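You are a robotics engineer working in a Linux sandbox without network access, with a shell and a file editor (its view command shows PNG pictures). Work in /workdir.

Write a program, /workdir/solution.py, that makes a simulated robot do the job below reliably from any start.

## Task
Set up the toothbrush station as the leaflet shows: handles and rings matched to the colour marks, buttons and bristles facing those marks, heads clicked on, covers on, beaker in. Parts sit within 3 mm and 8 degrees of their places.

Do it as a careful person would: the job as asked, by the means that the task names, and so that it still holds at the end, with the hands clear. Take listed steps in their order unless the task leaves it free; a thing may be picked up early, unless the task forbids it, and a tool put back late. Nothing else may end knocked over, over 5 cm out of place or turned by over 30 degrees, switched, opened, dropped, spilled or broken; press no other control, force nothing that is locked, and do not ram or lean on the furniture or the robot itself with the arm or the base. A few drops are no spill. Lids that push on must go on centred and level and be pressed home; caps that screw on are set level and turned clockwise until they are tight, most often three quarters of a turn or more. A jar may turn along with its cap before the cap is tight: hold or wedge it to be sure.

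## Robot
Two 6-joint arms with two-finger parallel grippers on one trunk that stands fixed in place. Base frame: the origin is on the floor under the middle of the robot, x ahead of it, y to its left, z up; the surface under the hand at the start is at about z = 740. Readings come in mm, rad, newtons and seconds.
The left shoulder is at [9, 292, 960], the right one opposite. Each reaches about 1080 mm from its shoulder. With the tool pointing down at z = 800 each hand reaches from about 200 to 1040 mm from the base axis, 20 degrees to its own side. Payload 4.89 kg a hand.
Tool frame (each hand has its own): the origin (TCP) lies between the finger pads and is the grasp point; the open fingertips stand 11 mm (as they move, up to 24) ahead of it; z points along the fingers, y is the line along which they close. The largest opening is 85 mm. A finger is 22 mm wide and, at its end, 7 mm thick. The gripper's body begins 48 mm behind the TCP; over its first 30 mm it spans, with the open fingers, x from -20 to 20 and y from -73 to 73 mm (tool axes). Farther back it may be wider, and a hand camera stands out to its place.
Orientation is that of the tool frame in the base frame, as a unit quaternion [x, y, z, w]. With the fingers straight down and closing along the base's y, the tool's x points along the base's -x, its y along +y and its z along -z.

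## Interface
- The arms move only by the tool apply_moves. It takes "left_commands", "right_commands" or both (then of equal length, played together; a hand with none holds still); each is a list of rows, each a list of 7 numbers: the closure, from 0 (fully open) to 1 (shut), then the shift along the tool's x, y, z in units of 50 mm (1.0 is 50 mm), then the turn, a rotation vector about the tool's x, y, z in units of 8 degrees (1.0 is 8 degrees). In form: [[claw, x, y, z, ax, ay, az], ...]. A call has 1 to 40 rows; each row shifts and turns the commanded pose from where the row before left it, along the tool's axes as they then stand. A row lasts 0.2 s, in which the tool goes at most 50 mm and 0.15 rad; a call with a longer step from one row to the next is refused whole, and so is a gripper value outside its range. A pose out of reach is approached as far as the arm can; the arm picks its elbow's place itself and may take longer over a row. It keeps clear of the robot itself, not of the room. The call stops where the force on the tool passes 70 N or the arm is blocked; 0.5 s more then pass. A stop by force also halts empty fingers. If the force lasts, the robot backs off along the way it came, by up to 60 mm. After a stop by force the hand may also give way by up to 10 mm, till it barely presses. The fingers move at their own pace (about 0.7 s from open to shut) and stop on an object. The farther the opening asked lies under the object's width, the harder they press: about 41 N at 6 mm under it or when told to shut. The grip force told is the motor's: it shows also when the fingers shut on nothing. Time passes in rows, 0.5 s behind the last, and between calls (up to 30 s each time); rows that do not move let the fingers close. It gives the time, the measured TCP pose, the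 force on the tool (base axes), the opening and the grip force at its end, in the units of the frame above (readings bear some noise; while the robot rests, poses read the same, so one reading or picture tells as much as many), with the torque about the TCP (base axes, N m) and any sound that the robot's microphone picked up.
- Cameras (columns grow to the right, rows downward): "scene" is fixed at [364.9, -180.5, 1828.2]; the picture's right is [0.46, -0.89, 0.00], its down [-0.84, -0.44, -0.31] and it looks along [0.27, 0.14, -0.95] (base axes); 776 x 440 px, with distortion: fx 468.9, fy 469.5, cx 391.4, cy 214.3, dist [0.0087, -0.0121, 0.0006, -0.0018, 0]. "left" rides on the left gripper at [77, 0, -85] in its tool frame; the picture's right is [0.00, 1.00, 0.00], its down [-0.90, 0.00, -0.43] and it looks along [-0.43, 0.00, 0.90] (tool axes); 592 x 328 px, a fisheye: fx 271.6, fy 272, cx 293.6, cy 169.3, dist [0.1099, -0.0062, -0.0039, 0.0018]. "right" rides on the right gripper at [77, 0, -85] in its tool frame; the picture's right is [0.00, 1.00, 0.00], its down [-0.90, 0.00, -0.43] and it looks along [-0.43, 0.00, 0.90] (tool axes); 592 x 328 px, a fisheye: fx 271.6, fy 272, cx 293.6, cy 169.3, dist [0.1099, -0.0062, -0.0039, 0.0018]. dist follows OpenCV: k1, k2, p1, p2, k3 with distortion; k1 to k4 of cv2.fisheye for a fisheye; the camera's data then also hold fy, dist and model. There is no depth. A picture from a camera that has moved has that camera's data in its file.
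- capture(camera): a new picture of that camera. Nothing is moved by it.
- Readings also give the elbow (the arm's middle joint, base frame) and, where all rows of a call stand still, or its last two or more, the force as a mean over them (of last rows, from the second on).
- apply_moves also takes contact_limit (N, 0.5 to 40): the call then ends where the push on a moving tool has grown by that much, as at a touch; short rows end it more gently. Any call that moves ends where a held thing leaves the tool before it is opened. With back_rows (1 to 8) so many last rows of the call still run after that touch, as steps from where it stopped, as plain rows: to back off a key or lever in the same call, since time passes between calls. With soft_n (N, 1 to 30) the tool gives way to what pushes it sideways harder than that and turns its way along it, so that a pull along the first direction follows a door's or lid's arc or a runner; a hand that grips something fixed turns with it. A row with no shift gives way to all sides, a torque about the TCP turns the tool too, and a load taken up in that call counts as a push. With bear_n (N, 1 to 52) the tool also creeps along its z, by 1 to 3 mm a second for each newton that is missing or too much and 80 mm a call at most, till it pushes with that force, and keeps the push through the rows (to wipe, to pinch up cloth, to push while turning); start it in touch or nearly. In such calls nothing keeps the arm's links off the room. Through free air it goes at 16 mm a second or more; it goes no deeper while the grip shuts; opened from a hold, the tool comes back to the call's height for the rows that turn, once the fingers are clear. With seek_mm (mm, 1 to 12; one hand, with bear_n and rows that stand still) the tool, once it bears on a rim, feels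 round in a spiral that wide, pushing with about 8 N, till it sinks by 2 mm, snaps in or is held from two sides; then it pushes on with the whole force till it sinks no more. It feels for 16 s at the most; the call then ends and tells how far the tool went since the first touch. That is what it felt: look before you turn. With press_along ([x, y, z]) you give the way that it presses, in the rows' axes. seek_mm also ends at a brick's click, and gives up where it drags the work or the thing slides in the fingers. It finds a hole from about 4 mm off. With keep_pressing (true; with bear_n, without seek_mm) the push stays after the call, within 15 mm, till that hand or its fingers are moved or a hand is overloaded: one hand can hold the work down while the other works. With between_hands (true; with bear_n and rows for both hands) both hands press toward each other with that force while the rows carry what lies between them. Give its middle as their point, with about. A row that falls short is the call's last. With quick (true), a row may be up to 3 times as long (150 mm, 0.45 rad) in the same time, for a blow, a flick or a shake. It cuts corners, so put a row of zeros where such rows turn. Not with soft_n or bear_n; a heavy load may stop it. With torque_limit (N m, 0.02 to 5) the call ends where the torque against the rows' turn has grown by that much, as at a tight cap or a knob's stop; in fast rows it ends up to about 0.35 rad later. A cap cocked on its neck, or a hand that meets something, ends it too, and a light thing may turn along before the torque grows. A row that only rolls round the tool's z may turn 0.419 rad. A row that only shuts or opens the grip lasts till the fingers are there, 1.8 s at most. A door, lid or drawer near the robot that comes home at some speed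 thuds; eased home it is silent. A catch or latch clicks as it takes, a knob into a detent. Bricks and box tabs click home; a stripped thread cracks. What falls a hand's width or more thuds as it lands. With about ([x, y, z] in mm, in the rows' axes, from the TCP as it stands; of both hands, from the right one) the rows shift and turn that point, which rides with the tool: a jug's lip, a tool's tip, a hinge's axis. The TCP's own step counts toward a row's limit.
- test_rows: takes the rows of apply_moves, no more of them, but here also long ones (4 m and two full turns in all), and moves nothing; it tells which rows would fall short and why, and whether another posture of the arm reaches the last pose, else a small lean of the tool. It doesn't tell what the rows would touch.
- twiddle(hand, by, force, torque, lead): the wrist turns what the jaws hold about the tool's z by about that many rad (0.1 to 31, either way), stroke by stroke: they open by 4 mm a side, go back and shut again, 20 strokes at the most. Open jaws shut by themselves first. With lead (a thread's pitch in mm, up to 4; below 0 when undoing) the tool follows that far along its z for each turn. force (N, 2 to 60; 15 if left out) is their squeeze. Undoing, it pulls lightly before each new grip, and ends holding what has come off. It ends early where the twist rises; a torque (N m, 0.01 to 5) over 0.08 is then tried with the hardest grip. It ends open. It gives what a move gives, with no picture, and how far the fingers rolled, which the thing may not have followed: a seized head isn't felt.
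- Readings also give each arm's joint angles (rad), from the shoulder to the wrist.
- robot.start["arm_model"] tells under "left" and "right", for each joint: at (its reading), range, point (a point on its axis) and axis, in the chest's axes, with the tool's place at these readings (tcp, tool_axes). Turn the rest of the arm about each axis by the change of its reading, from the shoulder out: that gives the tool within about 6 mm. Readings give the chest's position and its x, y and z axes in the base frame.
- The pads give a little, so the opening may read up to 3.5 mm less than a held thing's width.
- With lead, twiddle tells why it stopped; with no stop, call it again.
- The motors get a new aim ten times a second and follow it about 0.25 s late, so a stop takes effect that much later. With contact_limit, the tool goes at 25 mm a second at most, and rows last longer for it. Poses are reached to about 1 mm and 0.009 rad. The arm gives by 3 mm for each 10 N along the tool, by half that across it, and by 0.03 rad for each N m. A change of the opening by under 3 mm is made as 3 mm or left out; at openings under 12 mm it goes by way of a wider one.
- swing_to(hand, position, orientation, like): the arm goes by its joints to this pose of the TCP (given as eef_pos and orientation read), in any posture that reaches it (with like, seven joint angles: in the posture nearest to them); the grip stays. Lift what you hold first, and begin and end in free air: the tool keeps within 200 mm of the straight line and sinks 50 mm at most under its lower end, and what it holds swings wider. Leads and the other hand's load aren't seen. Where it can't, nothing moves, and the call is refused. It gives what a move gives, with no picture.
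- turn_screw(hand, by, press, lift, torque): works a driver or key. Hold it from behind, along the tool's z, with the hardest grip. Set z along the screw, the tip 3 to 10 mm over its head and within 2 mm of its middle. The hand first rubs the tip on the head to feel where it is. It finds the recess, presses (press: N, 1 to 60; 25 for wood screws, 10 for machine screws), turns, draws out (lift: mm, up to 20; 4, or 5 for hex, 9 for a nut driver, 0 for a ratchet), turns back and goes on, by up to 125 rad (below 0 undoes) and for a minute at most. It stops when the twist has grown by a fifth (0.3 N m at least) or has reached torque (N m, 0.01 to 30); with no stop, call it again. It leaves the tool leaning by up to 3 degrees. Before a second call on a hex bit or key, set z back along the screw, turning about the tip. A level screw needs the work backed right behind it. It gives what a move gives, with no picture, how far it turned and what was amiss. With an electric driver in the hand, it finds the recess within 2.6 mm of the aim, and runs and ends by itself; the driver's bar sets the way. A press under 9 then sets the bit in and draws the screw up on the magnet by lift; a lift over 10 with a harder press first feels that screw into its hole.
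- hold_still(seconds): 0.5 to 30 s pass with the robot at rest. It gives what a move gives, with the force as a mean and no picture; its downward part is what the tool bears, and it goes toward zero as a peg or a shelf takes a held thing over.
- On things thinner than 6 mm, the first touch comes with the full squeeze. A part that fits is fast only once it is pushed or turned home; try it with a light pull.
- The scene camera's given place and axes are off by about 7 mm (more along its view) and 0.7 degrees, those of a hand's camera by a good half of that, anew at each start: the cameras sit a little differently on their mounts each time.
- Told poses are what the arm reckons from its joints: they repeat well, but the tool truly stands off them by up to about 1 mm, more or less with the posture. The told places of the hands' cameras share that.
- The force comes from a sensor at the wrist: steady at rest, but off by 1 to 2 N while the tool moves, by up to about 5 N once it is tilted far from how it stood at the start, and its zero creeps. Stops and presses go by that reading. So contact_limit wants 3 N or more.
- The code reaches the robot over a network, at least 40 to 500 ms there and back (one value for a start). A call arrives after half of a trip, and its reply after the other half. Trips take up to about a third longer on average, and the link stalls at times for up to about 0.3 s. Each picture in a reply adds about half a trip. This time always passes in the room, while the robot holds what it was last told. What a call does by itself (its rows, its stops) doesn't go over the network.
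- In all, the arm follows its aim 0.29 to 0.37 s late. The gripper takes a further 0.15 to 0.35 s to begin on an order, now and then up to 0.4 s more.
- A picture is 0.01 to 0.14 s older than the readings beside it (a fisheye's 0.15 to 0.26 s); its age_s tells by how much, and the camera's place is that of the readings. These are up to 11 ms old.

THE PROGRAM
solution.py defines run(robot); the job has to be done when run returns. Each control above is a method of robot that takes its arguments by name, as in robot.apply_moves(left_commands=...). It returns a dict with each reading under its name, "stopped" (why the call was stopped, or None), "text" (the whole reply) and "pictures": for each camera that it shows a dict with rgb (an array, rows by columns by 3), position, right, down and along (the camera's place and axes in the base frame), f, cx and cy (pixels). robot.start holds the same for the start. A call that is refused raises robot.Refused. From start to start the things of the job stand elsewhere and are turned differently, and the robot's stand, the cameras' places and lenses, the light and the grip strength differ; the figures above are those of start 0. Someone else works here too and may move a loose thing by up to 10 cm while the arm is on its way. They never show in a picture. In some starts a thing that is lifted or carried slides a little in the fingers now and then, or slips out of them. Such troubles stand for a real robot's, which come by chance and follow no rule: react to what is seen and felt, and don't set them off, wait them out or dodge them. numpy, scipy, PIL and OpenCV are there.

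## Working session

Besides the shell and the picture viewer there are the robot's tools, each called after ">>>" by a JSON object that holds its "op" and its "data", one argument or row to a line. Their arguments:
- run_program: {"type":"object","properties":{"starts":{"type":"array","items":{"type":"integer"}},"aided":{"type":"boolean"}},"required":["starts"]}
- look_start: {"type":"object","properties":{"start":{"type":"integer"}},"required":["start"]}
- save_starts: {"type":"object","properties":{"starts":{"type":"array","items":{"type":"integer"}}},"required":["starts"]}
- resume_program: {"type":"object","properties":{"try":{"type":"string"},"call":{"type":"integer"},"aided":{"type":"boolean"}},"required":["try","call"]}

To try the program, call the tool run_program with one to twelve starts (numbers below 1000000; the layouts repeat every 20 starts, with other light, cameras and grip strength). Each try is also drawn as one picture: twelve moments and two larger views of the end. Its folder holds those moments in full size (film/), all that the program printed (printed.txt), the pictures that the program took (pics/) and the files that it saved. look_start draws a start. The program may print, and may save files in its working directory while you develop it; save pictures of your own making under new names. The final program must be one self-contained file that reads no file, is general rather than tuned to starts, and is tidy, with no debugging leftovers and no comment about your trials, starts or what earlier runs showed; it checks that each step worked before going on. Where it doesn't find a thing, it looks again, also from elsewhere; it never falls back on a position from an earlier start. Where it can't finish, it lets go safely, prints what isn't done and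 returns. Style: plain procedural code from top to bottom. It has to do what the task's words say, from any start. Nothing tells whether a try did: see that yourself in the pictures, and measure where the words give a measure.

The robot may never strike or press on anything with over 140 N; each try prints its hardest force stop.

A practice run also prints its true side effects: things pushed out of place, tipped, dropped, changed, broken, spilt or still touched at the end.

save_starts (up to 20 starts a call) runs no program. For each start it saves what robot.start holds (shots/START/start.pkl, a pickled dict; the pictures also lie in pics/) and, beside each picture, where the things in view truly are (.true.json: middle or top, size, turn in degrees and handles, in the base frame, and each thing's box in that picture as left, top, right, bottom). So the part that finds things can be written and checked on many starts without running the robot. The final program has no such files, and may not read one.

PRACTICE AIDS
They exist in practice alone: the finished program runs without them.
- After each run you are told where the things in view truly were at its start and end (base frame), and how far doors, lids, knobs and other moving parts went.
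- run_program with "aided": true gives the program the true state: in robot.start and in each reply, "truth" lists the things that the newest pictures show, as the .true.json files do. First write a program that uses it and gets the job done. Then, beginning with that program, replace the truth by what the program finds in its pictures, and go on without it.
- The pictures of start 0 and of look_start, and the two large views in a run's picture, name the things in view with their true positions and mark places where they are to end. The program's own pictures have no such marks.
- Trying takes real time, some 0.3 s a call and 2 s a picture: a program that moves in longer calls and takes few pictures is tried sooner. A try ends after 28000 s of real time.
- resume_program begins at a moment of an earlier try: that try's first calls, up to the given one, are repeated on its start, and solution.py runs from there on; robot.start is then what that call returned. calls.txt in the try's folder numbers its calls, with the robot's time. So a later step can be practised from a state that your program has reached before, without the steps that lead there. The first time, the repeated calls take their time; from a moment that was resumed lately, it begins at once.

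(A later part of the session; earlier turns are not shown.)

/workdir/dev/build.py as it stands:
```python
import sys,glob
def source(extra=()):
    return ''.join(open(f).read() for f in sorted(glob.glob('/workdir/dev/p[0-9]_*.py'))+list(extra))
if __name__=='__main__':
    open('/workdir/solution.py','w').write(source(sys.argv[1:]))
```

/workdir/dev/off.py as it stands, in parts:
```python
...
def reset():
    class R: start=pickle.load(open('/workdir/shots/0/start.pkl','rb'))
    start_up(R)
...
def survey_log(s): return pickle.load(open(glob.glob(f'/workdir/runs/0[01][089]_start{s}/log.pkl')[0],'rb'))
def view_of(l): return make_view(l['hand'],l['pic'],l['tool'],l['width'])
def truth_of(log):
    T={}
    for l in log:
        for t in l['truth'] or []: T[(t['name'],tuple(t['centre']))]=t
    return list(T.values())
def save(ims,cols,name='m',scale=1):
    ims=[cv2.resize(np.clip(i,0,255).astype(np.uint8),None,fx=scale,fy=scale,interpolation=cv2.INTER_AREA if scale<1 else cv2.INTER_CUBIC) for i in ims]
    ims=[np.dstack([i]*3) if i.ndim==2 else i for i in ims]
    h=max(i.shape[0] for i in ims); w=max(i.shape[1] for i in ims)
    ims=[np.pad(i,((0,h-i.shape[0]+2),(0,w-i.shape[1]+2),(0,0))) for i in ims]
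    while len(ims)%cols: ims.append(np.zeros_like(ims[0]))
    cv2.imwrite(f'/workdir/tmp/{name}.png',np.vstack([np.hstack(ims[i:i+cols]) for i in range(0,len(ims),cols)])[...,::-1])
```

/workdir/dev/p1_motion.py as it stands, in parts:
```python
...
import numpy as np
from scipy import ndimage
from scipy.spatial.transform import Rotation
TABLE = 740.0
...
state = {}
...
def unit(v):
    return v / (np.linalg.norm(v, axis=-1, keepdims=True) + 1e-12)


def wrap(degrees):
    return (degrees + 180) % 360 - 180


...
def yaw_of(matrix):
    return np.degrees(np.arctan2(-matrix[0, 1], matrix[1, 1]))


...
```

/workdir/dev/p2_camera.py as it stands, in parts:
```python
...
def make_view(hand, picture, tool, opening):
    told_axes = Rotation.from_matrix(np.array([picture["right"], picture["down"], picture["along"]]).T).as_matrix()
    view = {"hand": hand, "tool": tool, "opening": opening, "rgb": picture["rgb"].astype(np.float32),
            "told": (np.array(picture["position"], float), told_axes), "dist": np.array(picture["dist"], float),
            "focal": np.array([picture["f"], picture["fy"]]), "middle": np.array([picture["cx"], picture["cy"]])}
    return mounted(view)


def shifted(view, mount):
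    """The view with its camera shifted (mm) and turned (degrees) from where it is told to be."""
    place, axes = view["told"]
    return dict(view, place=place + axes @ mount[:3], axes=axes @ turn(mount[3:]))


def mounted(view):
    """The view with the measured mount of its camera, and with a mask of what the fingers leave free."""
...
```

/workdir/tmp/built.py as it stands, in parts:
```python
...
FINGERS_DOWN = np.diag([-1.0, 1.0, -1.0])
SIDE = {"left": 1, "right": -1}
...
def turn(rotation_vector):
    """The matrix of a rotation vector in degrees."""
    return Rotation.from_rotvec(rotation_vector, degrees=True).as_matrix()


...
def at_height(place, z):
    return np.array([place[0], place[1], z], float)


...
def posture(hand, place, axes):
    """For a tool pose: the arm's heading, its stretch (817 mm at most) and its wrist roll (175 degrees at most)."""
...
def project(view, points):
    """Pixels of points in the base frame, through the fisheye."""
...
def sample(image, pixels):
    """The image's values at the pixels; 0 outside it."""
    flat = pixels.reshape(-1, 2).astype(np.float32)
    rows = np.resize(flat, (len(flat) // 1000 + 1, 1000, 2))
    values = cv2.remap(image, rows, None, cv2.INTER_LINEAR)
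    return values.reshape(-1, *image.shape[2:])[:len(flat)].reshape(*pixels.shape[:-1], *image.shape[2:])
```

View /workdir/tmp/m.png

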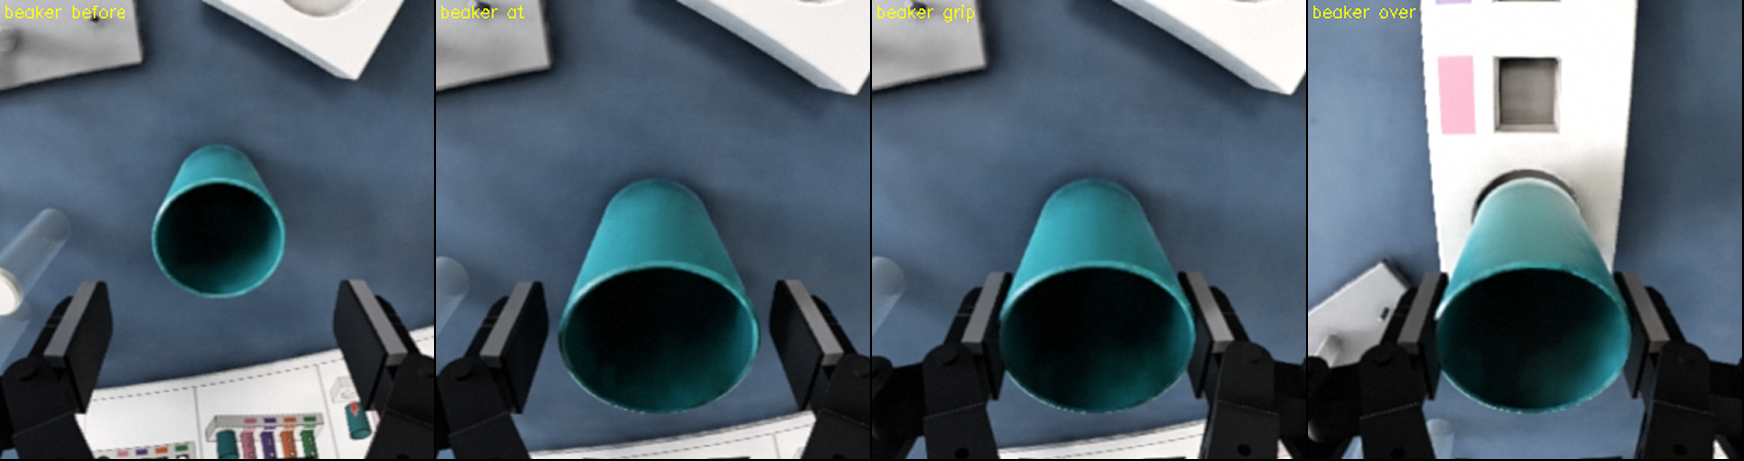

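```bash
cd /workdir
cat > tmp/a.py <<'E'
exec(open('/workdir/dev/off.py').read())
X=dict(green=-115,orange=-60,purple=-5,pink=50)
for s in range(20):
    T=truth_of(survey_log(s)); B=[t for t in T if 'base' in t['name']][0]; Bp=np.array(B['centre']); Rb=turn([0,0,B['yaw']])
    st=lambda h,p,z: posture(h,at_height(p,z),FINGERS_DOWN)[1]
    out=[]
    for t in T:
        n=t['name']; c=np.array(t['centre'])
        if 'handle' in n: zs=(860,930),(900,),[X[n.split()[0]]]
        elif 'ring' in n: zs=(766,800),(940,),[X[n.split()[0]]]
        elif 'head' in n: zs=(780,860),(945,),list(X.values())
        elif 'cover' in n: zs=(815,850),(1037,),list(X.values())
        elif 'beaker' in n: zs=(815,850),(860,),[110]
        else: continue
        best=[min(max(max(st(h,c,z) for z in zs[0]),st(h,Bp+Rb@[x,0,0],zs[1][0])) for h in SIDE) for x in zs[2]]
        if max(best)>800: out.append(f"{n[:12]} {c[:2]} {np.round(best)}")
    print(s,Bp[:2],B['yaw'],out)
E
python3 tmp/a.py
```

```text
0 [ 552. -123.] -37.0 []
1 [643. 166.] 170.0 ['clear brush  [ 599. -317.] [814. 814. 787. 759.]', 'clear brush  [ 752. -386.] [850. 817. 787. 759.]', 'brush head [ 744. -188.] [818. 786. 754. 725.]', 'brush head [ 747. -243.] [820. 786. 754. 725.]']
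2 [638.  85.] -93.0 ['clear brush  [ 791. -250.] [807. 769. 733. 699.]']
3 [560.  65.] -74.0 []
4 [543.   5.] -87.0 []
5 [492.  25.] 90.0 []
6 [606. -14.] -141.0 ['clear brush  [865.   7.] [806. 806. 806. 806.]']
7 [721.  79.] -175.0 ['clear brush  [839. -97.] [836. 833. 789. 747.]', 'orange brush [913. 167.] [808.]', 'clear brush  [913. 106.] [810. 810. 810. 810.]', 'clear brush  [ 833. -153.] [863. 833. 789. 747.]']
8 [557. -14.] 123.0 []
9 [466.  30.] -93.0 []
10 [513. -67.] 165.0 []
11 [747. 171.] 8.0 ['clear brush  [ 885. -125.] [778. 812. 854. 890.]', 'clear brush  [ 766. -155.] [770. 812. 812. 812.]']
12 [573. -36.] -91.0 []
13 [688. -39.] -90.0 []
14 [574.  48.] -160.0 []
15 [611. -60.] -176.0 []
16 [442. 141.] 96.0 []
17 [708. -49.] -84.0 []
18 [439.   6.] 153.0 []
19 [547.  93.] -1.0 []
```

```bash
cd /workdir && cat > tmp/a.py <<'E'
exec(open('/workdir/dev/off.py').read())
import matplotlib
E
python3 tmp/a.py 2>&1 | tail -1; cat > tmp/a.py <<'E'
exec(open('/workdir/dev/off.py').read())
X=dict(green=-115,orange=-60,purple=-5,pink=50)
D={}
for s in range(20):
    log=survey_log(s); T=truth_of(log); B=[t for t in T if 'base' in t['name']][0]; Bp=at_height(B['centre'],774); Rb=turn([0,0,B['yaw']])
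    pts=[]
    for t in T:
        n=t['name']; c=np.array(t['centre'])
        if 'handle' in n: pts+=[(n.split()[0]+' handle',at_height(c,z)) for z in (770,800,830)]
        if 'beaker' in n: pts+=[('teal',at_height(c,z)) for z in (760,780)]
        if 'cover' in n: pts+=[('cap',at_height(c,824))]
    pts+=[(k+' mark',Bp+Rb@[x,-30.8,0]) for k,x in X.items()]+[('base',Bp+Rb@[x,30,0]) for x in X.values()]
    pts+=[('table',np.array([x,y,740.])) for x in range(350,700,50) for y in range(-500,500,100)]
    for l in log:
        v=view_of(l); P_=np.array([p for _,p in pts]); uv=project(v,P_); ok=sample(v['free'],uv)>.9
        rgb=sample(v['rgb'],uv)
        for (n,_),o,c in zip(pts,ok,rgb):
            if o: D.setdefault(n,[]).append([s,*c])
im=np.full((700,1400,3),255,np.uint8)
col={'green':(0,160,0),'orange':(255,130,0),'purple':(120,0,200),'pink':(255,100,180),'teal':(0,180,180),'cap':(0,0,0),'base':(130,130,130),'table':(60,90,200)}
for n,a in sorted(D.items(),key=lambda kv:kv[0]!='table'):
    a=np.array(a,np.float32); hsv=cv2.cvtColor(a[None,:,1:]/255,cv2.COLOR_RGB2HSV)[0]
    print(n,len(a),'H',np.percentile(hsv[:,0],[15,50,85]),'S',np.percentile(hsv[:,1],[15,50,85]),'V',np.percentile(hsv[:,2],[15,50,85]))
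    for h,s_,v in hsv:
        if v>.08:
            p=(int(350+340*s_*np.cos(np.radians(h))+700*('mark' in n or n=='base')),int(350-340*s_*np.sin(np.radians(h)))); cv2.circle(im,p,1,col[n.split()[0]],-1)
for x in (350,1050):
    for r in (.1,.2,.4,.6,.8): cv2.circle(im,(x,350),int(340*r),(200,200,200),1)
save([im],1)
E
python3 tmp/a.py
```

```text
ModuleNotFoundError: No module named 'matplotlib'
table 16034 H [170.64 208.65 212.31] S [0.06 0.27 0.35] V [0.41 0.57 0.81]
green handle 690 H [128.65 133.92 140.2 ] S [0.34 0.47 0.54] V [0.42 0.66 0.83]
cap 860 H [ 29.73  60.   207.  ] S [0.   0.03 0.07] V [0.86 0.96 1.  ]
purple handle 760 H [260.97 267.39 278.22] S [0.36 0.48 0.55] V [0.37 0.64 0.82]
pink handle 680 H [322.22 340.16 348.88] S [0.11 0.23 0.37] V [0.68 0.89 0.99]
teal 529 H [177.95 183.16 186.3 ] S [0.63 0.73 0.83] V [0.12 0.3  0.6 ]
base 1281 H [ 27.51  52.   200.  ] S [0.   0.03 0.06] V [0.89 0.96 1.  ]
orange handle 651 H [20.54 26.55 33.7 ] S [0.46 0.65 0.74] V [0.7  0.88 0.99]
green mark 315 H [123.86 129.7  134.61] S [0.26 0.44 0.49] V [0.59 0.68 0.79]
orange mark 317 H [24.93 27.92 30.5 ] S [0.37 0.62 0.69] V [0.82 0.9  0.98]
purple mark 311 H [264.7  271.21 278.88] S [0.13 0.43 0.49] V [0.59 0.69 0.85]
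pink mark 306 H [329.56 343.14 351.43] S [0.1  0.2  0.26] V [0.84 0.92 0.99]
```

View /workdir/tmp/m.png

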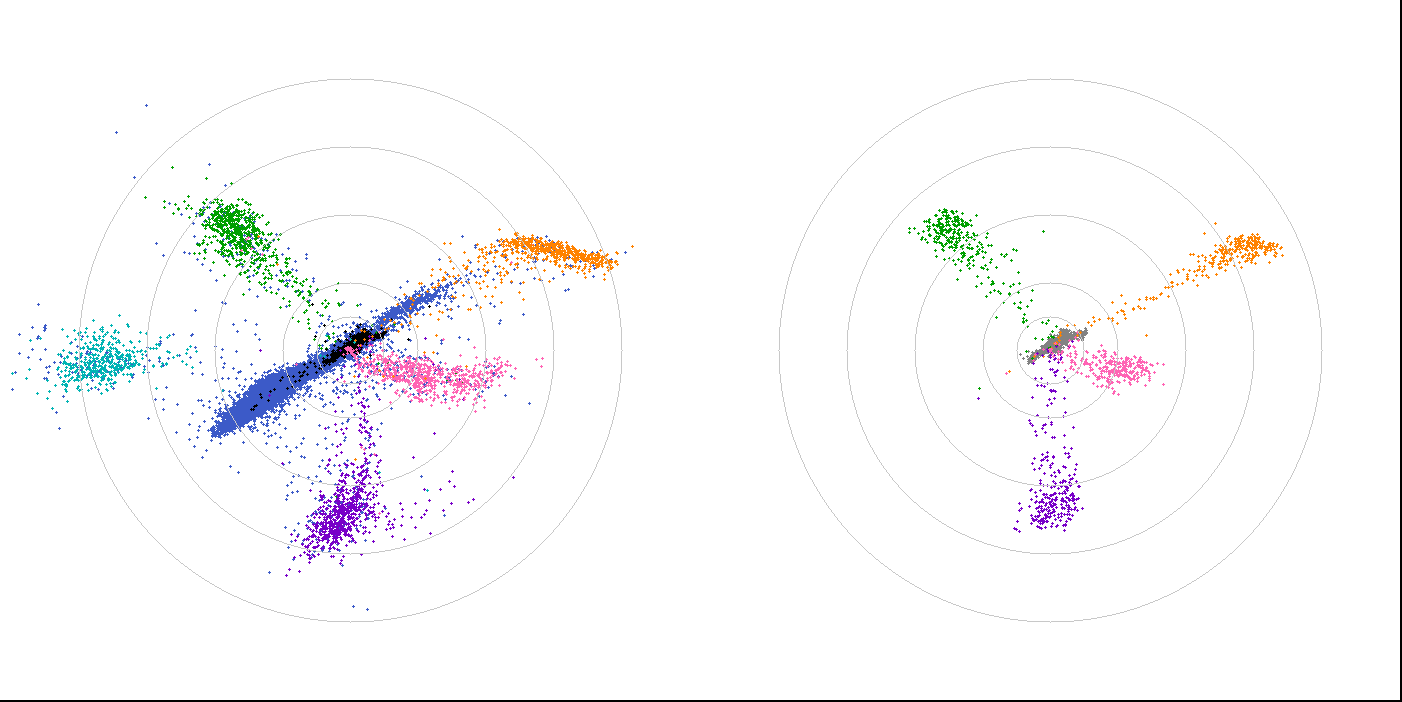

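```bash
cd /workdir && python3 - <<'E'
s=open('dev/p2_camera.py').read()
s=s.replace('''"rgb": picture["rgb"].astype(np.float32),
''','''"rgb": picture["rgb"].astype(np.float32), "maps": {},
''')
s+='''

# Each paint's hue, the spread of its hue and the saturation that it has at least.
PAINTS = {"green": (135, 32, 0.2), "orange": (21, 22, 0.42), "purple": (268, 32, 0.2), "pink": (338, 28, 0.12),
          "teal": (182, 17, 0.45), "table": (211, 19, 0.14)}
COLOURS = ("green", "orange", "purple", "pink")


def paint_map(view, paint):
    """How well each pixel matches the paint, from 0 to 1."""
    maps = view["maps"]
    if not maps:
        hue, saturation, value = cv2.split(cv2.cvtColor(cv2.GaussianBlur(view["rgb"], (0, 0), 0.6) / 255, cv2.COLOR_RGB2HSV))
        for name, (middle, spread, least) in PAINTS.items():
            maps[name] = (np.clip(2.5 * (1 - abs(wrap(hue - middle)) / spread), 0, 1)
                          * np.clip(0.5 + (saturation - least) / min(0.16, 0.8 * least), 0, 1) * np.clip(value * 25 - 0.8, 0, 1))
        maps["coloured"] = np.max([maps[name] for name in COLOURS], axis=0)
        maps["white"] = view["rgb"].min(axis=2) / 255
        maps["dark"] = 1 - value
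    return maps[paint]
'''
open('dev/p2_camera.py','w').write(s)
E
cat > dev/p3_shapes.py <<'E'


# ---------------------------------------------------------------- shapes
# A solid is a list of convex pieces (paint, points); later pieces hide earlier ones. Its origin is the middle of
# its foot, and its front (button, bristles, colour marks) faces -y.

SOCKETS = (-115.0, -60.0, -5.0, 50.0)
SEAT = 110.0
BASE_TOP = 34.0


def rim(z, a, b=None, power=2.0, x=0.0, y=0.0):
    """Points on a level ellipse, or on a rounded box if the power is higher."""
    angles = np.linspace(0, 2 * np.pi, 48, endpoint=False)
    flat = np.c_[np.cos(angles), np.sin(angles)]
    flat = np.sign(flat) * abs(flat) ** (2 / power) * [a, b or a] + [x, y]
    return np.c_[flat, np.full(len(flat), z)]


def box(xs, ys, zs):
    return np.array([(x, y, z) for x in xs for y in ys for z in zs], float)


def cone(*levels):
    return np.vstack([rim(z, radius) for z, radius in levels])


def disc(z, radius, *ys):
    """An upright disc that faces the front."""
    return np.vstack([rim(y, radius, y=z)[:, [0, 2, 1]] for y in ys])


def base_solid(marks):
    return ([("white", box((-150, 150), (-45, 45), (1, BASE_TOP)))]
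            + [(colour, box((x - 16.5, x + 16.5), (-38.3, -23.3), [BASE_TOP])) for colour, x in zip(marks, SOCKETS)])


def handle_solid(colour):
    return [(colour, np.vstack([rim(z, 15.4, 13.3, 3.3) for z in (0.5, 117.5)])),
            ("white", cone((118, 6.6), (127, 6.6))), ("any", cone((127, 2), (148.5, 2)))]


def ring_solid(colour):
    return [(colour, cone((0.5, 11), (8.5, 11)))]


HEAD = [("white", cone((0.5, 6.7), (26, 6.7), (42, 3.8))), ("white", cone((42, 3.8), (58, 3.4))),
        ("white", np.vstack([disc(63.5, 5.8, -8.5), disc(63.5, 6.7, -1.7, 3)]))]
COVER = [("any", cone((0, 12.4), (79, 12.4))), ("white", cone((79.5, 13), (83.5, 13)))]
BEAKER = [("teal", cone((0.5, 24.7), (82, 28.7)))]


def placed(pose, points):
    return pose[0] + np.asarray(points, float) @ pose[1].T


def relative(frame, pose):
    return (pose[0] - frame[0]) @ frame[1], frame[1].T @ pose[1]


def joined(frame, pose):
    return placed(frame, pose[0]), frame[1] @ pose[1]


def upright(place, yaw=0.0, z=TABLE):
    return at_height(place, z), turn([0, 0, yaw])


def nudged(pose, frame, change):
    """The pose, shifted (mm) and turned (degrees) along and about the axes of the frame."""
    return joined(joined(frame, (change[:3], turn(change[3:6]))), relative(frame, pose))


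# ---------------------------------------------------------------- fitting solids to pictures

def silhouette(view, solid, pose):
    """For each piece: its paint, points of its visible outline, their pixels and the outward directions there."""
    hulls = []
    for paint, points in solid:
        seen = (placed(pose, points) - view["place"]) @ view["axes"]
        if seen[:, 2].min() < 10:
            return []
        flat = (seen[:, :2] / seen[:, 2:] * view["focal"]).astype(np.float32)
        corners = cv2.convexHull(flat, returnPoints=False).ravel()
        corners = np.append(corners, corners[0])
        hulls.append((paint, points[corners], flat[corners]))
    outlines = []
    for index, (paint, points, flat) in enumerate(hulls):
        run = np.r_[0, np.cumsum(np.linalg.norm(np.diff(flat, axis=0), axis=1))]
        stations = np.arange(1.0, run[-1], max(2.0, run[-1] / 160))
        here, ahead = (np.stack([np.interp(at, run, column) for column in points.T], 1) for at in (stations, stations + 0.1))
        seen = (placed(pose, here) - view["place"]) @ view["axes"]
        keep = np.ones(len(here), bool)
        for other, (other_paint, _, corners) in enumerate(hulls):
            if other > index or (other < index and other_paint == paint):
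                sides = unit(np.diff(corners, axis=0))[:, ::-1] * [1, -1]
                outside = (seen[:, :2] / seen[:, 2:] * view["focal"]) @ sides.T - np.sum(sides * corners[:-1], axis=1)
                keep &= outside.max(axis=1) > 1
        pixels = project(view, placed(pose, here[keep]))
        normals = unit(project(view, placed(pose, ahead[keep])) - pixels)[:, ::-1] * [1, -1]
        if len(pixels):
            outlines.append((paint, here[keep], pixels, normals))
    return outlines


def edge_profiles(view, paint, pixels, normals, reach):
    """Along each normal: the steps taken, the picture's slope, and how much each step looks like the paint's edge."""
    steps = np.arange(-np.ceil(reach) - 4, np.ceil(reach) + 4.1, 0.5)
    line = pixels[:, None] + steps[:, None] * normals[:, None]
    rgb = sample(view["rgb"], line)
    slope = np.sqrt((rgb[:, 5:-3] - rgb[:, 3:-5]) ** 2 @ [0.4, 0.45, 0.15])
    strength = slope / (slope + 4 + 0.03 * rgb[:, 4:-4].max(axis=2))
    if paint != "any":
        match = sample(paint_map(view, paint), line)
        drop = match[:, :-8] - match[:, 8:]
        strength *= np.clip(drop * (14 if paint in ("white", "dark") else 2), 0, 1)
    free = sample(view["free"], line[:, 4:-4]) > 0.99
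    return steps[4:-4], slope, strength * free, free[:, len(free.T) // 2]


def find_edges(view, solid, pose, reach):
    """Points of the solid's outline, the edges found within reach (mm) of them, their normals and their weights."""
    found = [(np.zeros((0, 3)), np.zeros((0, 2)), np.zeros((0, 2)), np.zeros(0))]
    for paint, points, pixels, normals in silhouette(view, solid, pose):
        span = max(1.5, reach * view["focal"][0] / np.linalg.norm(placed(pose, points.mean(axis=0)) - view["place"]))
        steps, slope, strength, free = edge_profiles(view, paint, pixels, normals, span)
        is_peak = (slope >= np.roll(slope, 1, axis=1)) & (slope >= np.roll(slope, -1, axis=1)) & (abs(steps) <= span + 1)
        merit = strength * is_peak * np.exp(-0.5 * (steps / span) ** 2)
        rows, best = np.arange(len(points)), merit.argmax(axis=1)
        share = np.clip(slope - 0.55 * slope[rows, best, None], 0, None) * (abs(steps - steps[best, None]) <= 1.5)
        offset = share @ steps / (share.sum(axis=1) + 1e-9)
        weight = (strength * is_peak)[rows, best] * (merit[rows, best] > 0.1)
        found.append((points[free], (pixels + offset[:, None] * normals)[free], normals[free], weight[free]))
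    return [np.concatenate(column) for column in zip(*found)]


def misses(view, pose, edges):
    points, pixels, normals, _ = edges
    return np.sum((project(view, placed(pose, points)) - pixels) * normals, axis=1)


def agreement(views, solid, pose, reach=0.7):
    """The share of the solid's outline that lies on edges of the pictures."""
    shares = [np.zeros(10)]
    for view in views:
        edges = find_edges(view, solid, pose, reach)
        span = max(1.0, reach * view["focal"][0] / np.linalg.norm(pose[0] - view["place"]))
        shares.append(edges[3] * np.exp(-0.5 * (misses(view, pose, edges) / span) ** 2))
    return np.concatenate(shares).mean()


def fit(views, solid, pose, slack, reaches=(4, 2, 1, 0.7), frame=None):
    """Moves the solid onto its edges in the views; returns its pose and the change made.

    slack tells how far it is expected to be off along and about the frame's axes. With twelve values, the
    last six are those of the camera's mount, which is then measured too.
    """
    slack, frame = np.array(slack, float), frame or pose
    loose = np.flatnonzero(slack)
    change = np.zeros(len(slack))

    def seen(values):
        return [shifted(view, state["mount"][view["hand"]] + values[6:]) for view in views] if len(values) > 6 else views

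    def errors(values):
        moved = nudged(pose, frame, values)
        return np.concatenate([misses(view, moved, found) for view, found in zip(seen(values), edges)])

    for reach in reaches:
        edges = [find_edges(view, solid, nudged(pose, frame, change), reach) for view in seen(change)]
        weights = np.concatenate([found[3] for found in edges])
        error = errors(change)
        slopes = np.stack([(errors(change + 0.01 * np.eye(len(slack))[k]) - error) / 0.01 for k in loose], axis=1)
        step = np.zeros(len(loose))
        for width in (2.0, 1.0, 0.6, 0.5, 0.5):
            trust = weights / (1 + ((error + slopes @ step) / (width * max(1.0, reach))) ** 2)
            normal = slopes.T @ (slopes * trust[:, None]) + np.diag(slack[loose] ** -2)
            step = -np.linalg.solve(normal, slopes.T @ (trust * error) + change[loose] / slack[loose] ** 2)
        change[loose] += step
    return nudged(pose, frame, change), change
E
cat > dev/p4_find.py <<'E'


# ---------------------------------------------------------------- finding things

WORK_AREA = (270.0, 1030.0, -620.0, 680.0)


def grid_over(area, cell):
    return np.stack(np.meshgrid(np.arange(*area[:2], cell), np.arange(*area[2:], cell), indexing="ij"), axis=-1)


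def from_above(views, paints, grid, z):
    """For each paint: how much the views together see it at this height over each cell."""
    points = np.dstack([grid, np.full(grid.shape[:2], z)])
    total, sums = 1e-6, [0.0] * len(paints)
    for view in views:
        pixels = project(view, points)
        weight = sample(view["free"], pixels) * (300 / np.linalg.norm(points - view["place"], axis=-1)) ** 2
        sums = [before + weight * sample(paint_map(view, paint), pixels) for before, paint in zip(sums, paints)]
        total = total + weight
    return [(value / total).astype(np.float32) for value in sums], total


def find_base(views, area=WORK_AREA):
    """The base's pose and the colours of its marks, in the order of the sockets; None if it is not seen."""
    grid = grid_over(area, 4.0)
    (white, coloured), _ = from_above(views, ("white", "coloured"), grid, TABLE + BASE_TOP)
    near = grid_over((-168, 169, -168, 169), 4.0)
    best = (-np.inf,)
    for yaw in range(0, 360, 3):
        x, y = np.moveaxis(near @ turn([0, 0, yaw])[:2, :2], -1, 0)
        off_socket = np.min([abs(x - socket) for socket in SOCKETS], axis=0)
        marks = (off_socket < 15) & (abs(y + 31) < 7)
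        top = (abs(x) < 148) & (abs(y) < 43) & ((off_socket > 20) | (y > 18))
        around = (abs(x) < 162) & (abs(y) < 57) & ((abs(x) > 153) | (abs(y) > 48))
        score = (cv2.filter2D(coloured, -1, marks / marks.sum() - top / top.sum())
                 + cv2.filter2D(white, -1, top / top.sum() - around / around.sum()))
        best = max(best, (score.max(), yaw, score.argmax()))
    if best[0] < 0.45:
        return None
    pose = upright(grid.reshape(-1, 2)[best[2]], best[1])
    spots = placed(pose, [[(x + dx, -31, 0) for dx in range(-12, 13, 3)] for x in SOCKETS])[..., :2]
    shares = np.mean(from_above(views, COLOURS, spots, TABLE + BASE_TOP)[0], axis=2)
    marks = [COLOURS[k] for k in linear_sum_assignment(-shares.T)[1]]
    return fit(views, base_solid(marks), pose, (5, 5, 0, 0, 0, 3), (8, 5, 3))[0], marks
E
sed -i 's/^from scipy import ndimage/from scipy import ndimage\nfrom scipy.optimize import linear_sum_assignment/' dev/p1_motion.py
cat >> dev/off.py <<'E'
def draw(v,solid,pose,crop=None,sc=4,reach=.7,im=None):
    E=find_edges(v,solid,pose,reach); uv=project(v,placed(pose,E[0]))
    c=project(v,placed(pose,np.vstack([p for _,p in solid]))); c=((c.min(0)+c.max(0))/2).astype(int)
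    x0,y0=(c-crop if crop else (0,0)); w,h=(2*crop,2*crop) if crop else (592,328)
    M=np.array([[sc,0,-x0*sc],[0,sc,-y0*sc]],float)
    im=cv2.warpAffine(np.clip(v['rgb'],0,255).astype(np.uint8),M,(int(w*sc),int(h*sc)),flags=cv2.INTER_CUBIC)
    for p,q,wt in zip(uv,E[1],E[3]):
        cv2.circle(im,tuple(((p-[x0,y0])*sc).round().astype(int).tolist()),0,(255,0,0),-1)
        if wt>.2: cv2.circle(im,tuple(((q-[x0,y0])*sc).round().astype(int).tolist()),0,(255,255,0),-1)
    return im
E
cat > tmp/a.py <<'E'
exec(open('/workdir/dev/off.py').read())
CAL={}
for s in range(20):
    reset(); log=survey_log(s); T=truth_of(log); B=[t for t in T if 'base' in t['name']][0]
    V=[view_of(l) for l in log]; t0=time.time()
    pose,marks=find_base(V[:8]); t1=time.time()
    out=f"{s} {pose[0][:2]-B['centre'][:2]} {wrap(yaw_of(pose[1])-B['yaw']):.1f} {marks==list(COLOURS)} {t1-t0:.1f}s"
    for h in SIDE:
        W=[v for v in V if v['hand']==h]
        p,c=fit(W,base_solid(marks),pose,(5,5,1,0,0,3,5,5,5,1,1,1),(12,8,5,3,2,1,1))
        state['mount'][h]=c[6:]; W=[mounted(v) for v in W]
        e=np.concatenate([misses(v,p,E)[E[3]>.3] for v in W for E in [find_edges(v,base_solid(marks),p,1)]])
        out+=f" | {p[0]-at_height(B['centre'],740)} {wrap(yaw_of(p[1])-B['yaw']):.1f} {c[6:].round(1)} a{agreement(W,base_solid(marks),p):.2f} m{np.median(abs(e)):.2f}"
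    CAL[s]=dict(state['mount']); print(out,f'{time.time()-t1:.1f}s')
pickle.dump(CAL,open('dev/cal20.pkl','wb'))
E
python3 tmp/a.py
```

```text
0 [-6.86  0.13] -0.2 True 0.9s | [-0.32  0.11  1.46] -0.3 [ 4.5  1.1  4.8 -0.1  0.3 -0.3] a0.69 m0.24 | [ 0.93 -0.43  0.51] -0.3 [-1.9  3.5 -3.  -0.6  0.   0.2] a0.74 m0.19 0.7s
1 [-2.34 -1.25] -0.3 True 0.9s | [-1.32  0.34  0.38] -0.1 [ 0.8  1.7 -1.5  0.2  0.3 -0.1] a0.74 m0.27 | [-2.87  0.44  0.3 ] -0.2 [ 2.6  2.2  7.9 -0.2  0.2 -0.1] a0.73 m0.25 0.6s
2 [-2.13  0.11] -0.5 True 0.9s | [0.85 0.64 0.93] -0.4 [ 1.6 -0.4 14.2  0.3  0.1 -0.3] a0.69 m0.19 | [1.32 0.44 1.31] -0.3 [ 0.3  3.5  4.7  0.   0.5 -0.2] a0.69 m0.20 0.7s
3 [4.16 0.29] 1.0 True 0.9s | [0.08 0.67 1.58] 0.4 [ 3.9  0.4 -6.1 -0.1  0.1  0.4] a0.73 m0.18 | [1.39 0.43 1.07] 0.5 [-1.6 -2.6 -1.3  0.2 -0.   0. ] a0.73 m0.15 0.6s
4 [ 1.94 -1.65] 0.1 True 0.9s | [ 1.19 -2.1   1.7 ] 0.0 [-0.1  2.3 -2.7  0.2 -0.1  0.3] a0.71 m0.16 | [-0.21 -2.43  1.9 ] 0.0 [ 2.1 -2.   3.8 -0.2  0.4 -0.2] a0.77 m0.18 0.7s
5 [-3.04 -5.3 ] -0.4 True 0.9s | [ 0.13 -0.52  0.98] 0.0 [ 3.  -4.1 -1.4 -0.7  0.1  0.2] a0.73 m0.18 | [ 1.02 -1.11  1.64] -0.0 [ 1.7  4.4 -4.8 -0.4 -0.   0.1] a0.77 m0.20 0.7s
6 [-1.26  5.23] -0.5 True 0.9s | [0.26 0.99 0.46] -0.3 [-1.6 -1.7 -2.3 -0.2 -0.1 -0.3] a0.70 m0.22 | [0.27 1.41 1.6 ] -0.3 [-0.4  0.9  9.6 -0.2  0.1  0.1] a0.73 m0.26 0.7s
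7 [1.82 0.23] 0.1 True 0.9s | [-1.28  0.75  1.47] -0.1 [-2.4 -1.7  5.2  0.5 -0.1  0.3] a0.67 m0.23 | [-0.36  1.34  0.73] -0.0 [ 2.3 -1.   0.8 -0.   0.   0.2] a0.69 m0.28 0.7s
8 [-7.16 -6.41] -0.4 True 0.9s | [ 0.21 -1.58  0.57] -0.4 [-1.6  1.8 -0.2 -0.1  0.2  0.5] a0.66 m0.21 | [-0.82 -1.9   0.76] -0.2 [ 3.5  1.7 -0.2 -0.8  0.1 -0.1] a0.73 m0.23 0.7s
9 [-1.97 -1.26] -0.2 True 0.9s | [ 0.55 -1.39  1.22] -0.1 [-1.4  0.3  1.8 -0.1  0.1  0.2] a0.64 m0.18 | [ 0.02 -1.    1.3 ] -0.1 [-2.8 -2.2  8.9 -0.6  0.3 -0.1] a0.71 m0.20 0.7s
10 [0.03 6.24] 0.0 True 1.0s | [-0.61  1.03  1.  ] 0.1 [-0.6 -2.1 -8.2  0.1 -0.  -0.1] a0.69 m0.21 | [-0.    1.66  0.62] 0.1 [ 2.6  1.3  6.4 -0.3 -0.2 -0.2] a0.71 m0.22 0.7s
11 [ 1.06 -2.75] -0.1 True 0.9s | [ 1.59 -0.59  1.22] -0.1 [ 5.1  0.5 -1.8 -0.2 -0.2  0.2] a0.68 m0.21 | [ 1.05 -1.69  0.14] -0.2 [ 1.7 -3.2  4.7 -0.1  0.2 -0. ] a0.69 m0.21 0.7s
12 [-1.64 -1.36] -0.2 True 1.0s | [-1.05 -1.31  0.18] 0.2 [ 6.4 -2.9 -5.7  0.1 -0.4 -0.3] a0.69 m0.19 | [-1.62 -0.89  1.02] 0.2 [-3.3 -0.1 -2.9 -0.3  0.4 -0.2] a0.72 m0.19 0.7s
13 [-2.    1.18] -0.0 True 0.9s | [-0.52 -1.48  0.94] 0.2 [ 2.3  2.   0.5  0.2  0.8 -0. ] a0.70 m0.18 | [-1.42 -0.52  0.46] 0.2 [ 0.8 -1.7  4.4 -0.3 -0.  -0.2] a0.70 m0.18 0.7s
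14 [ 3.74 -0.29] 0.3 True 0.9s | [ 0.21 -1.95  1.68] 0.3 [ 2.3 -2.4 -2.1  0.2 -0.5 -0.3] a0.71 m0.29 | [ 0.   -1.86  0.58] 0.3 [-1.8  0.5 -1.3 -0.3  0.2  0.4] a0.73 m0.26 0.7s
15 [-1.15  1.11] 0.6 True 0.9s | [0.77 0.44 0.32] -0.3 [-0.2  3.4 -1.1 -0.3  0.3  0.1] a0.71 m0.25 | [ 1.27 -1.05  0.96] -0.3 [-1.8  0.1  3.9  0.1 -0.4  0.1] a0.69 m0.25 0.7s
16 [-0.98 -2.42] -0.1 True 0.9s | [-0.95 -0.66  1.3 ] -0.1 [-0.5 -0.7 -3.8 -0.2  0.3  0.1] a0.78 m0.16 | [-1.47  0.28  0.22] -0.1 [-1.7 -4.1 -7.7 -0.6 -0.3  0.4] a0.71 m0.20 0.7s
17 [-1.36 -3.09] 0.6 True 0.9s | [-0.38 -0.61  0.65] 0.4 [ 1.6  2.4 -2.  -0.2 -0.6  0.1] a0.74 m0.22 | [-0.4   0.88  1.31] 0.5 [ 0.2  2.  -0.7  0.1  0.5  0.1] a0.73 m0.20 0.7s
18 [0.59 3.9 ] 0.6 True 0.9s | [-0.42 -0.    1.99] -0.2 [-1.7  1.4 -8.5  0.3 -0.2  0.3] a0.71 m0.23 | [-0.56 -0.2   1.77] -0.1 [ 1.3 -2.   4.1 -0.4 -0.1  0.2] a0.72 m0.23 0.7s
19 [2.84 0.01] -0.4 True 0.9s | [0.77 0.13 1.5 ] -0.4 [ 1.6 -0.  -7.4 -0.3 -0.2  0.1] a0.72 m0.18 | [0.08 0.1  1.  ] -0.4 [ 0.6 -1.  -7.5  0.2 -0.2 -0.2] a0.74 m0.17 0.8s
```

```bash
cd /workdir && cat > tmp/a.py <<'E'
exec(open('/workdir/dev/off.py').read())
R={}; ims=[]
for s in range(20):
    reset(); log=survey_log(s); T=truth_of(log); B=[t for t in T if 'base' in t['name']][0]
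    V=[view_of(l) for l in log]; true=upright(B['centre'],B['yaw']); marks=COLOURS; out=''
    for h in SIDE:
        W=[v for v in V if v['hand']==h]
        p,c=fit(W,base_solid(marks),true,(5,5,1,0,0,3,5,5,5,1,1,1),(12,8,5,3,2,1,1))
        state['mount'][h]=c[6:]; W=[mounted(v) for v in W]
        out+=f' {relative(true,p)[0]} {p[0]-true[0]}'
        for v in W:
            E=find_edges(v,base_solid(marks),p,1.5); e=-misses(v,p,E)
            for q,ee,w in zip(E[0],e,E[3]):
                if w<.3: continue
                if abs(q[1])<44.9 and abs(q[0])<149.9:
                    k=np.argmin(abs(q[0]-np.array(SOCKETS))); dx=q[0]-SOCKETS[k]
                    key=COLOURS[k]+(' +x' if dx>16.4 else ' -x' if dx<-16.4 else ' +y' if q[1]>-24 else ' -y')
                else: key='box '+('top' if q[2]>33.9 else 'bot' if q[2]<1.1 else 'vert')+(' +x' if q[0]>149.9 else ' -x' if q[0]<-149.9 else ' +y' if q[1]>0 else ' -y')
                R.setdefault(key,[]).append(ee)
        if s in (4,14) and h=='left': ims+=[draw(v,base_solid(marks),p,130,2,1.5) for v in W[4:7]]
    print(s,out)
for k in sorted(R): print(k,len(R[k]),np.percentile(R[k],[25,50,75]))
save(ims,3)
E
python3 tmp/a.py
```

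```text
0  [-0.32 -0.1   1.45] [-0.31  0.11  1.45] [1.   0.22 0.51] [ 0.93 -0.43  0.51]
1  [ 1.36 -0.1   0.38] [-1.32  0.34  0.38] [2.9  0.07 0.3 ] [-2.87  0.44  0.3 ]
2  [-0.68  0.81  0.93] [0.85 0.64 0.93] [-0.51  1.29  1.32] [1.32 0.44 1.32]
3  [-0.62  0.27  1.58] [0.08 0.67 1.58] [-0.03  1.45  1.07] [1.39 0.43 1.07]
4  [2.15 1.08 1.71] [ 1.19 -2.09  1.71] [ 2.41 -0.34  1.89] [-0.21 -2.43  1.89]
5  [-0.52 -0.13  0.98] [ 0.13 -0.52  0.98] [-1.11 -1.02  1.64] [ 1.02 -1.11  1.64]
6  [-0.83 -0.6   0.45] [0.27 0.99 0.45] [-1.1  -0.92  1.6 ] [0.27 1.41 1.6 ]
7  [ 1.21 -0.86  1.47] [-1.28  0.75  1.47] [ 0.24 -1.37  0.73] [-0.36  1.34  0.73]
8  [-1.44  0.69  0.57] [ 0.21 -1.58  0.57] [-1.15  1.73  0.75] [-0.82 -1.9   0.75]
9  [1.35 0.62 1.22] [ 0.55 -1.38  1.22] [1.   0.07 1.3 ] [ 0.02 -1.    1.3 ]
10  [ 0.85 -0.84  1.  ] [-0.61  1.03  1.  ] [ 0.43 -1.6   0.62] [-0.    1.65  0.62]
11  [ 1.49 -0.81  1.22] [ 1.59 -0.59  1.22] [ 0.8  -1.82  0.13] [ 1.05 -1.69  0.13]
12  [ 1.33 -1.03  0.18] [-1.05 -1.31  0.18] [ 0.92 -1.6   1.02] [-1.62 -0.89  1.02]
13  [ 1.48 -0.51  0.94] [-0.51 -1.48  0.94] [ 0.52 -1.42  0.46] [-1.42 -0.52  0.46]
14  [0.47 1.9  1.68] [ 0.21 -1.95  1.68] [0.63 1.75 0.58] [ 0.   -1.86  0.58]
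15  [-0.8  -0.39  0.32] [0.77 0.44 0.32] [-1.2   1.14  0.96] [ 1.27 -1.05  0.96]
16  [-0.55  1.02  1.3 ] [-0.95 -0.66  1.3 ] [0.43 1.43 0.22] [-1.47  0.28  0.22]
17  [ 0.57 -0.44  0.65] [-0.38 -0.61  0.65] [-0.92 -0.31  1.31] [-0.4   0.88  1.31]
18  [0.38 0.19 1.99] [-0.42 -0.    1.99] [0.4  0.44 1.77] [-0.56 -0.21  1.77]
19  [0.77 0.14 1.5 ] [0.77 0.13 1.5 ] [0.08 0.1  1.01] [0.08 0.1  1.01]
box bot +x 1652 [-0.47 -0.21  0.13]
box bot +y 6942 [-0.36 -0.13  0.09]
box bot -x 1416 [-0.58 -0.32  0.  ]
box bot -y 7465 [-0.61 -0.39 -0.14]
box top +x 3561 [-0.18 -0.02  0.16]
box top +y 11389 [-0.21 -0.05  0.14]
box top -x 4001 [-0.17 -0.02  0.12]
box top -y 10466 [-0.31 -0.13  0.05]
box vert +x 1111 [-0.39 -0.11  0.11]
box vert -x 1114 [-0.43 -0.17  0.04]
green +x 1471 [-1.04 -0.66 -0.14]
green +y 3290 [-0.26 -0.14 -0.02]
green -x 1483 [-0.45 -0.21 -0.02]
green -y 3278 [-0.13 -0.    0.14]
orange +x 1290 [-0.99 -0.52 -0.06]
orange +y 3065 [-0.26 -0.14 -0.02]
orange -x 1352 [-0.14  0.05  0.22]
orange -y 3021 [-0.09  0.04  0.18]
pink +x 1158 [0.18 0.47 0.71]
pink +y 2855 [-0.2  -0.06  0.07]
pink -x 1113 [-0.21  0.11  0.43]
pink -y 2893 [0.03 0.19 0.38]
purple +x 1308 [-1.16 -0.71 -0.28]
purple +y 2915 [-0.33 -0.2  -0.07]
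purple -x 1368 [-0.42 -0.23 -0.04]
purple -y 2938 [-0.15 -0.01  0.13]
```

View /workdir/tmp/m.png

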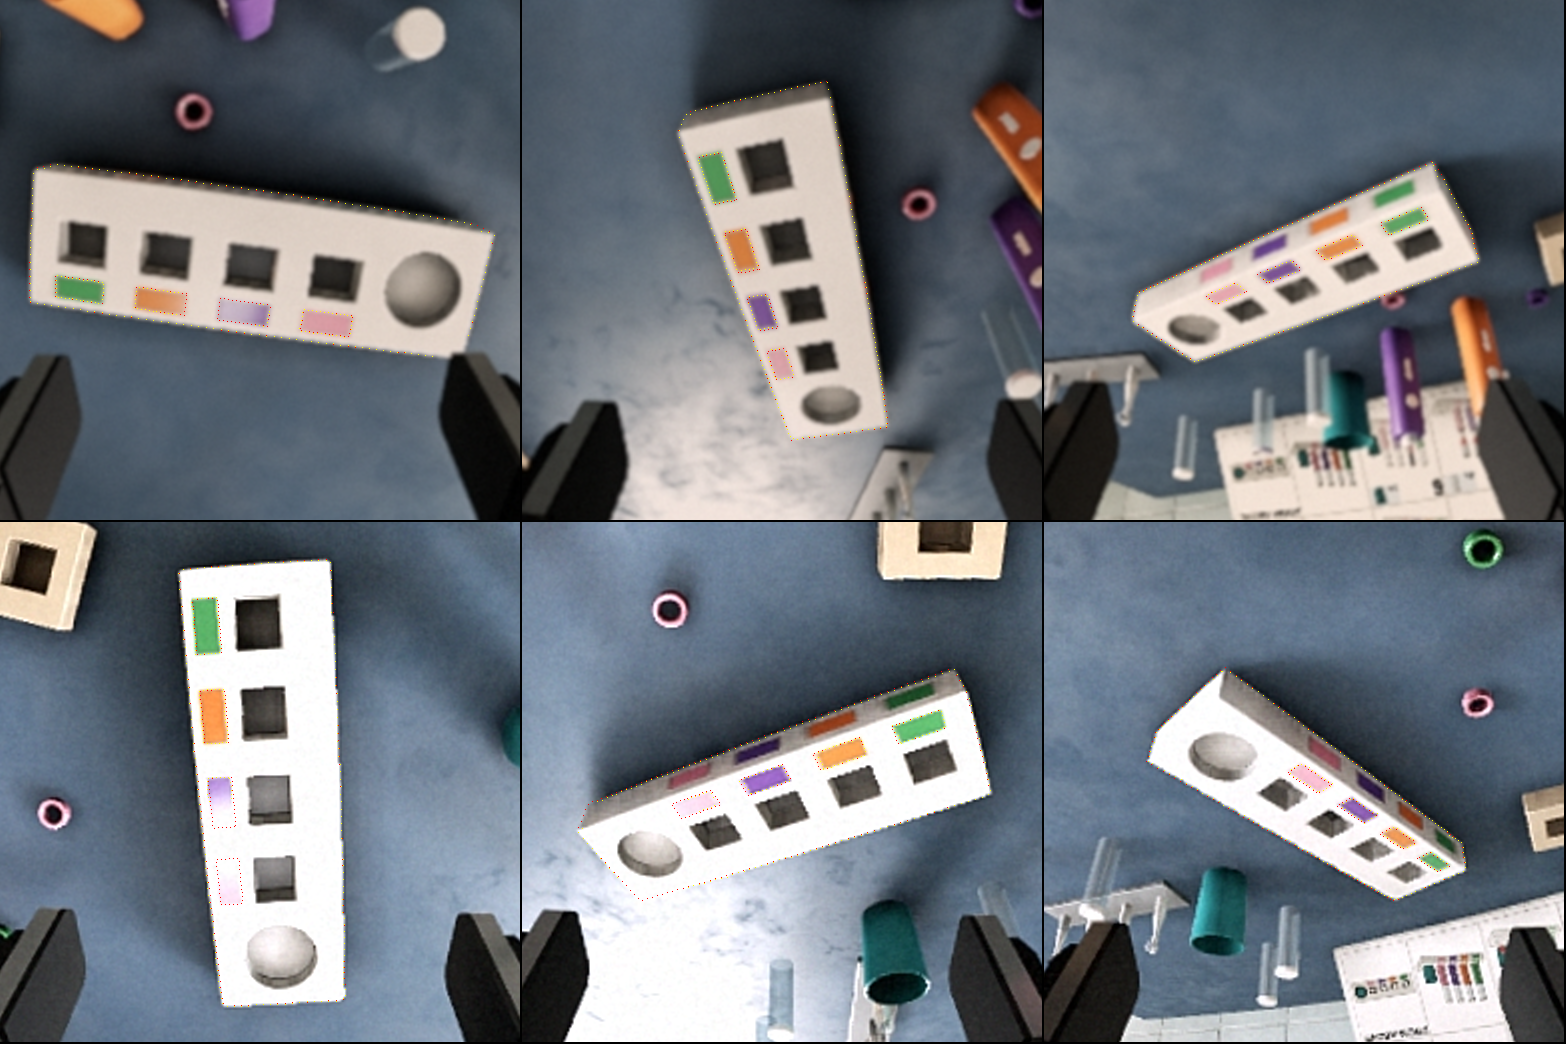

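```bash
cd /workdir && python3 - <<'E'
s=open('dev/p3_shapes.py').read()
a=s.index('def base_solid'); b=s.index('def handle_solid')
s=s[:a]+'''def base_solid(marks):
    return ([("white", box((-150, 150), (-45, 45), (2, BASE_TOP))), ("dark", rim(BASE_TOP, 26.3, x=SEAT))]
            + [("dark", box((x - 16.2, x + 16.2), (-14.2, 14.2), [BASE_TOP])) for x in SOCKETS]
            + [(colour, box((x - 16.3, x + 16.3), (-38.3, -23.5), [BASE_TOP])) for colour, x in zip(marks, SOCKETS)])


'''+s[b:]
open('dev/p3_shapes.py','w').write(s)
s=open('tmp/a.py').read()
s=s.replace("                    key=COLOURS[k]+(' +x' if dx>16.4 else ' -x' if dx<-16.4 else ' +y' if q[1]>-24 else ' -y')\n","""                    key=COLOURS[k]+(' +x' if dx>16.29 else ' -x' if dx<-16.29 else ' +y' if q[1]>-24 else ' -y')
                    cam=relative(p,(v['place'],v['axes']))[0]-q
                    if q[0]>80: key='seat '+('near' if cam[:2]@(q[:2]-[110,0])>0 else 'far')
                    elif q[1]>-20: key='sock '+(('x near' if cam[0]*dx>0 else 'x far') if abs(dx)>16.19 else ('y near' if cam[1]*q[1]>0 else 'y far'))
""").replace('q[2]<1.1','q[2]<2.1').replace("    print(s,out)","    ER.append(np.array(out.replace('[','').replace(']','').split(),float)); CAL[s]=dict(state['mount'])").replace('R={};','R={}; ER=[]; CAL={};')
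s+="\nER=np.array(ER); print(ER.mean(0),ER.std(0),(ER[:,3:6]-ER[:,9:]).std(0)); pickle.dump(CAL,open('dev/cal20.pkl','wb'))"
open('tmp/a.py','w').write(s)
E
python3 tmp/a.py
```

```text
box bot +x 1656 [-0.5  -0.29 -0.01]
box bot +y 6929 [-0.34 -0.11  0.12]
box bot -x 1416 [-0.51 -0.29 -0.02]
box bot -y 7509 [-0.44 -0.24 -0.03]
box top +x 3558 [-0.11  0.05  0.2 ]
box top +y 11427 [-0.11  0.02  0.17]
box top -x 3999 [-0.05  0.09  0.23]
box top -y 10486 [-0.15  0.    0.15]
box vert +x 1079 [-0.44 -0.18  0.04]
box vert -x 1085 [-0.43 -0.2   0.  ]
green +x 1454 [-0.96 -0.57 -0.05]
green +y 3287 [-0.23 -0.06  0.11]
green -x 1459 [-0.35 -0.04  0.16]
green -y 3281 [-0.15  0.06  0.23]
orange +x 1288 [-0.92 -0.44  0.03]
orange +y 3052 [-0.23 -0.06  0.11]
orange -x 1338 [-0.04  0.21  0.42]
orange -y 3008 [-0.11  0.08  0.27]
pink +x 1148 [0.19 0.55 0.83]
pink +y 2842 [-0.15  0.06  0.23]
pink -x 1127 [-0.09  0.2   0.6 ]
pink -y 2894 [-0.    0.2   0.43]
purple +x 1302 [-1.12 -0.65 -0.19]
purple +y 2907 [-0.28 -0.1   0.06]
purple -x 1342 [-0.33 -0.08  0.14]
purple -y 2921 [-0.18  0.01  0.21]
seat far 8618 [-0.41 -0.19 -0.01]
seat near 7469 [-0.13  0.06  0.25]
sock x far 12630 [-0.48 -0.24 -0.05]
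sock x near 11703 [-0.22 -0.06  0.09]
sock y far 14430 [-0.51 -0.23 -0.02]
sock y near 13224 [-0.21 -0.03  0.12]
[ 0.44  0.1   0.27 -0.12 -0.42  0.27  0.36  0.03  0.15 -0.2  -0.44  0.15] [0.99 0.78 0.47 0.81 0.98 0.47 1.13 1.19 0.54 1.14 1.15 0.54] [0.83 0.67 0.59]
```

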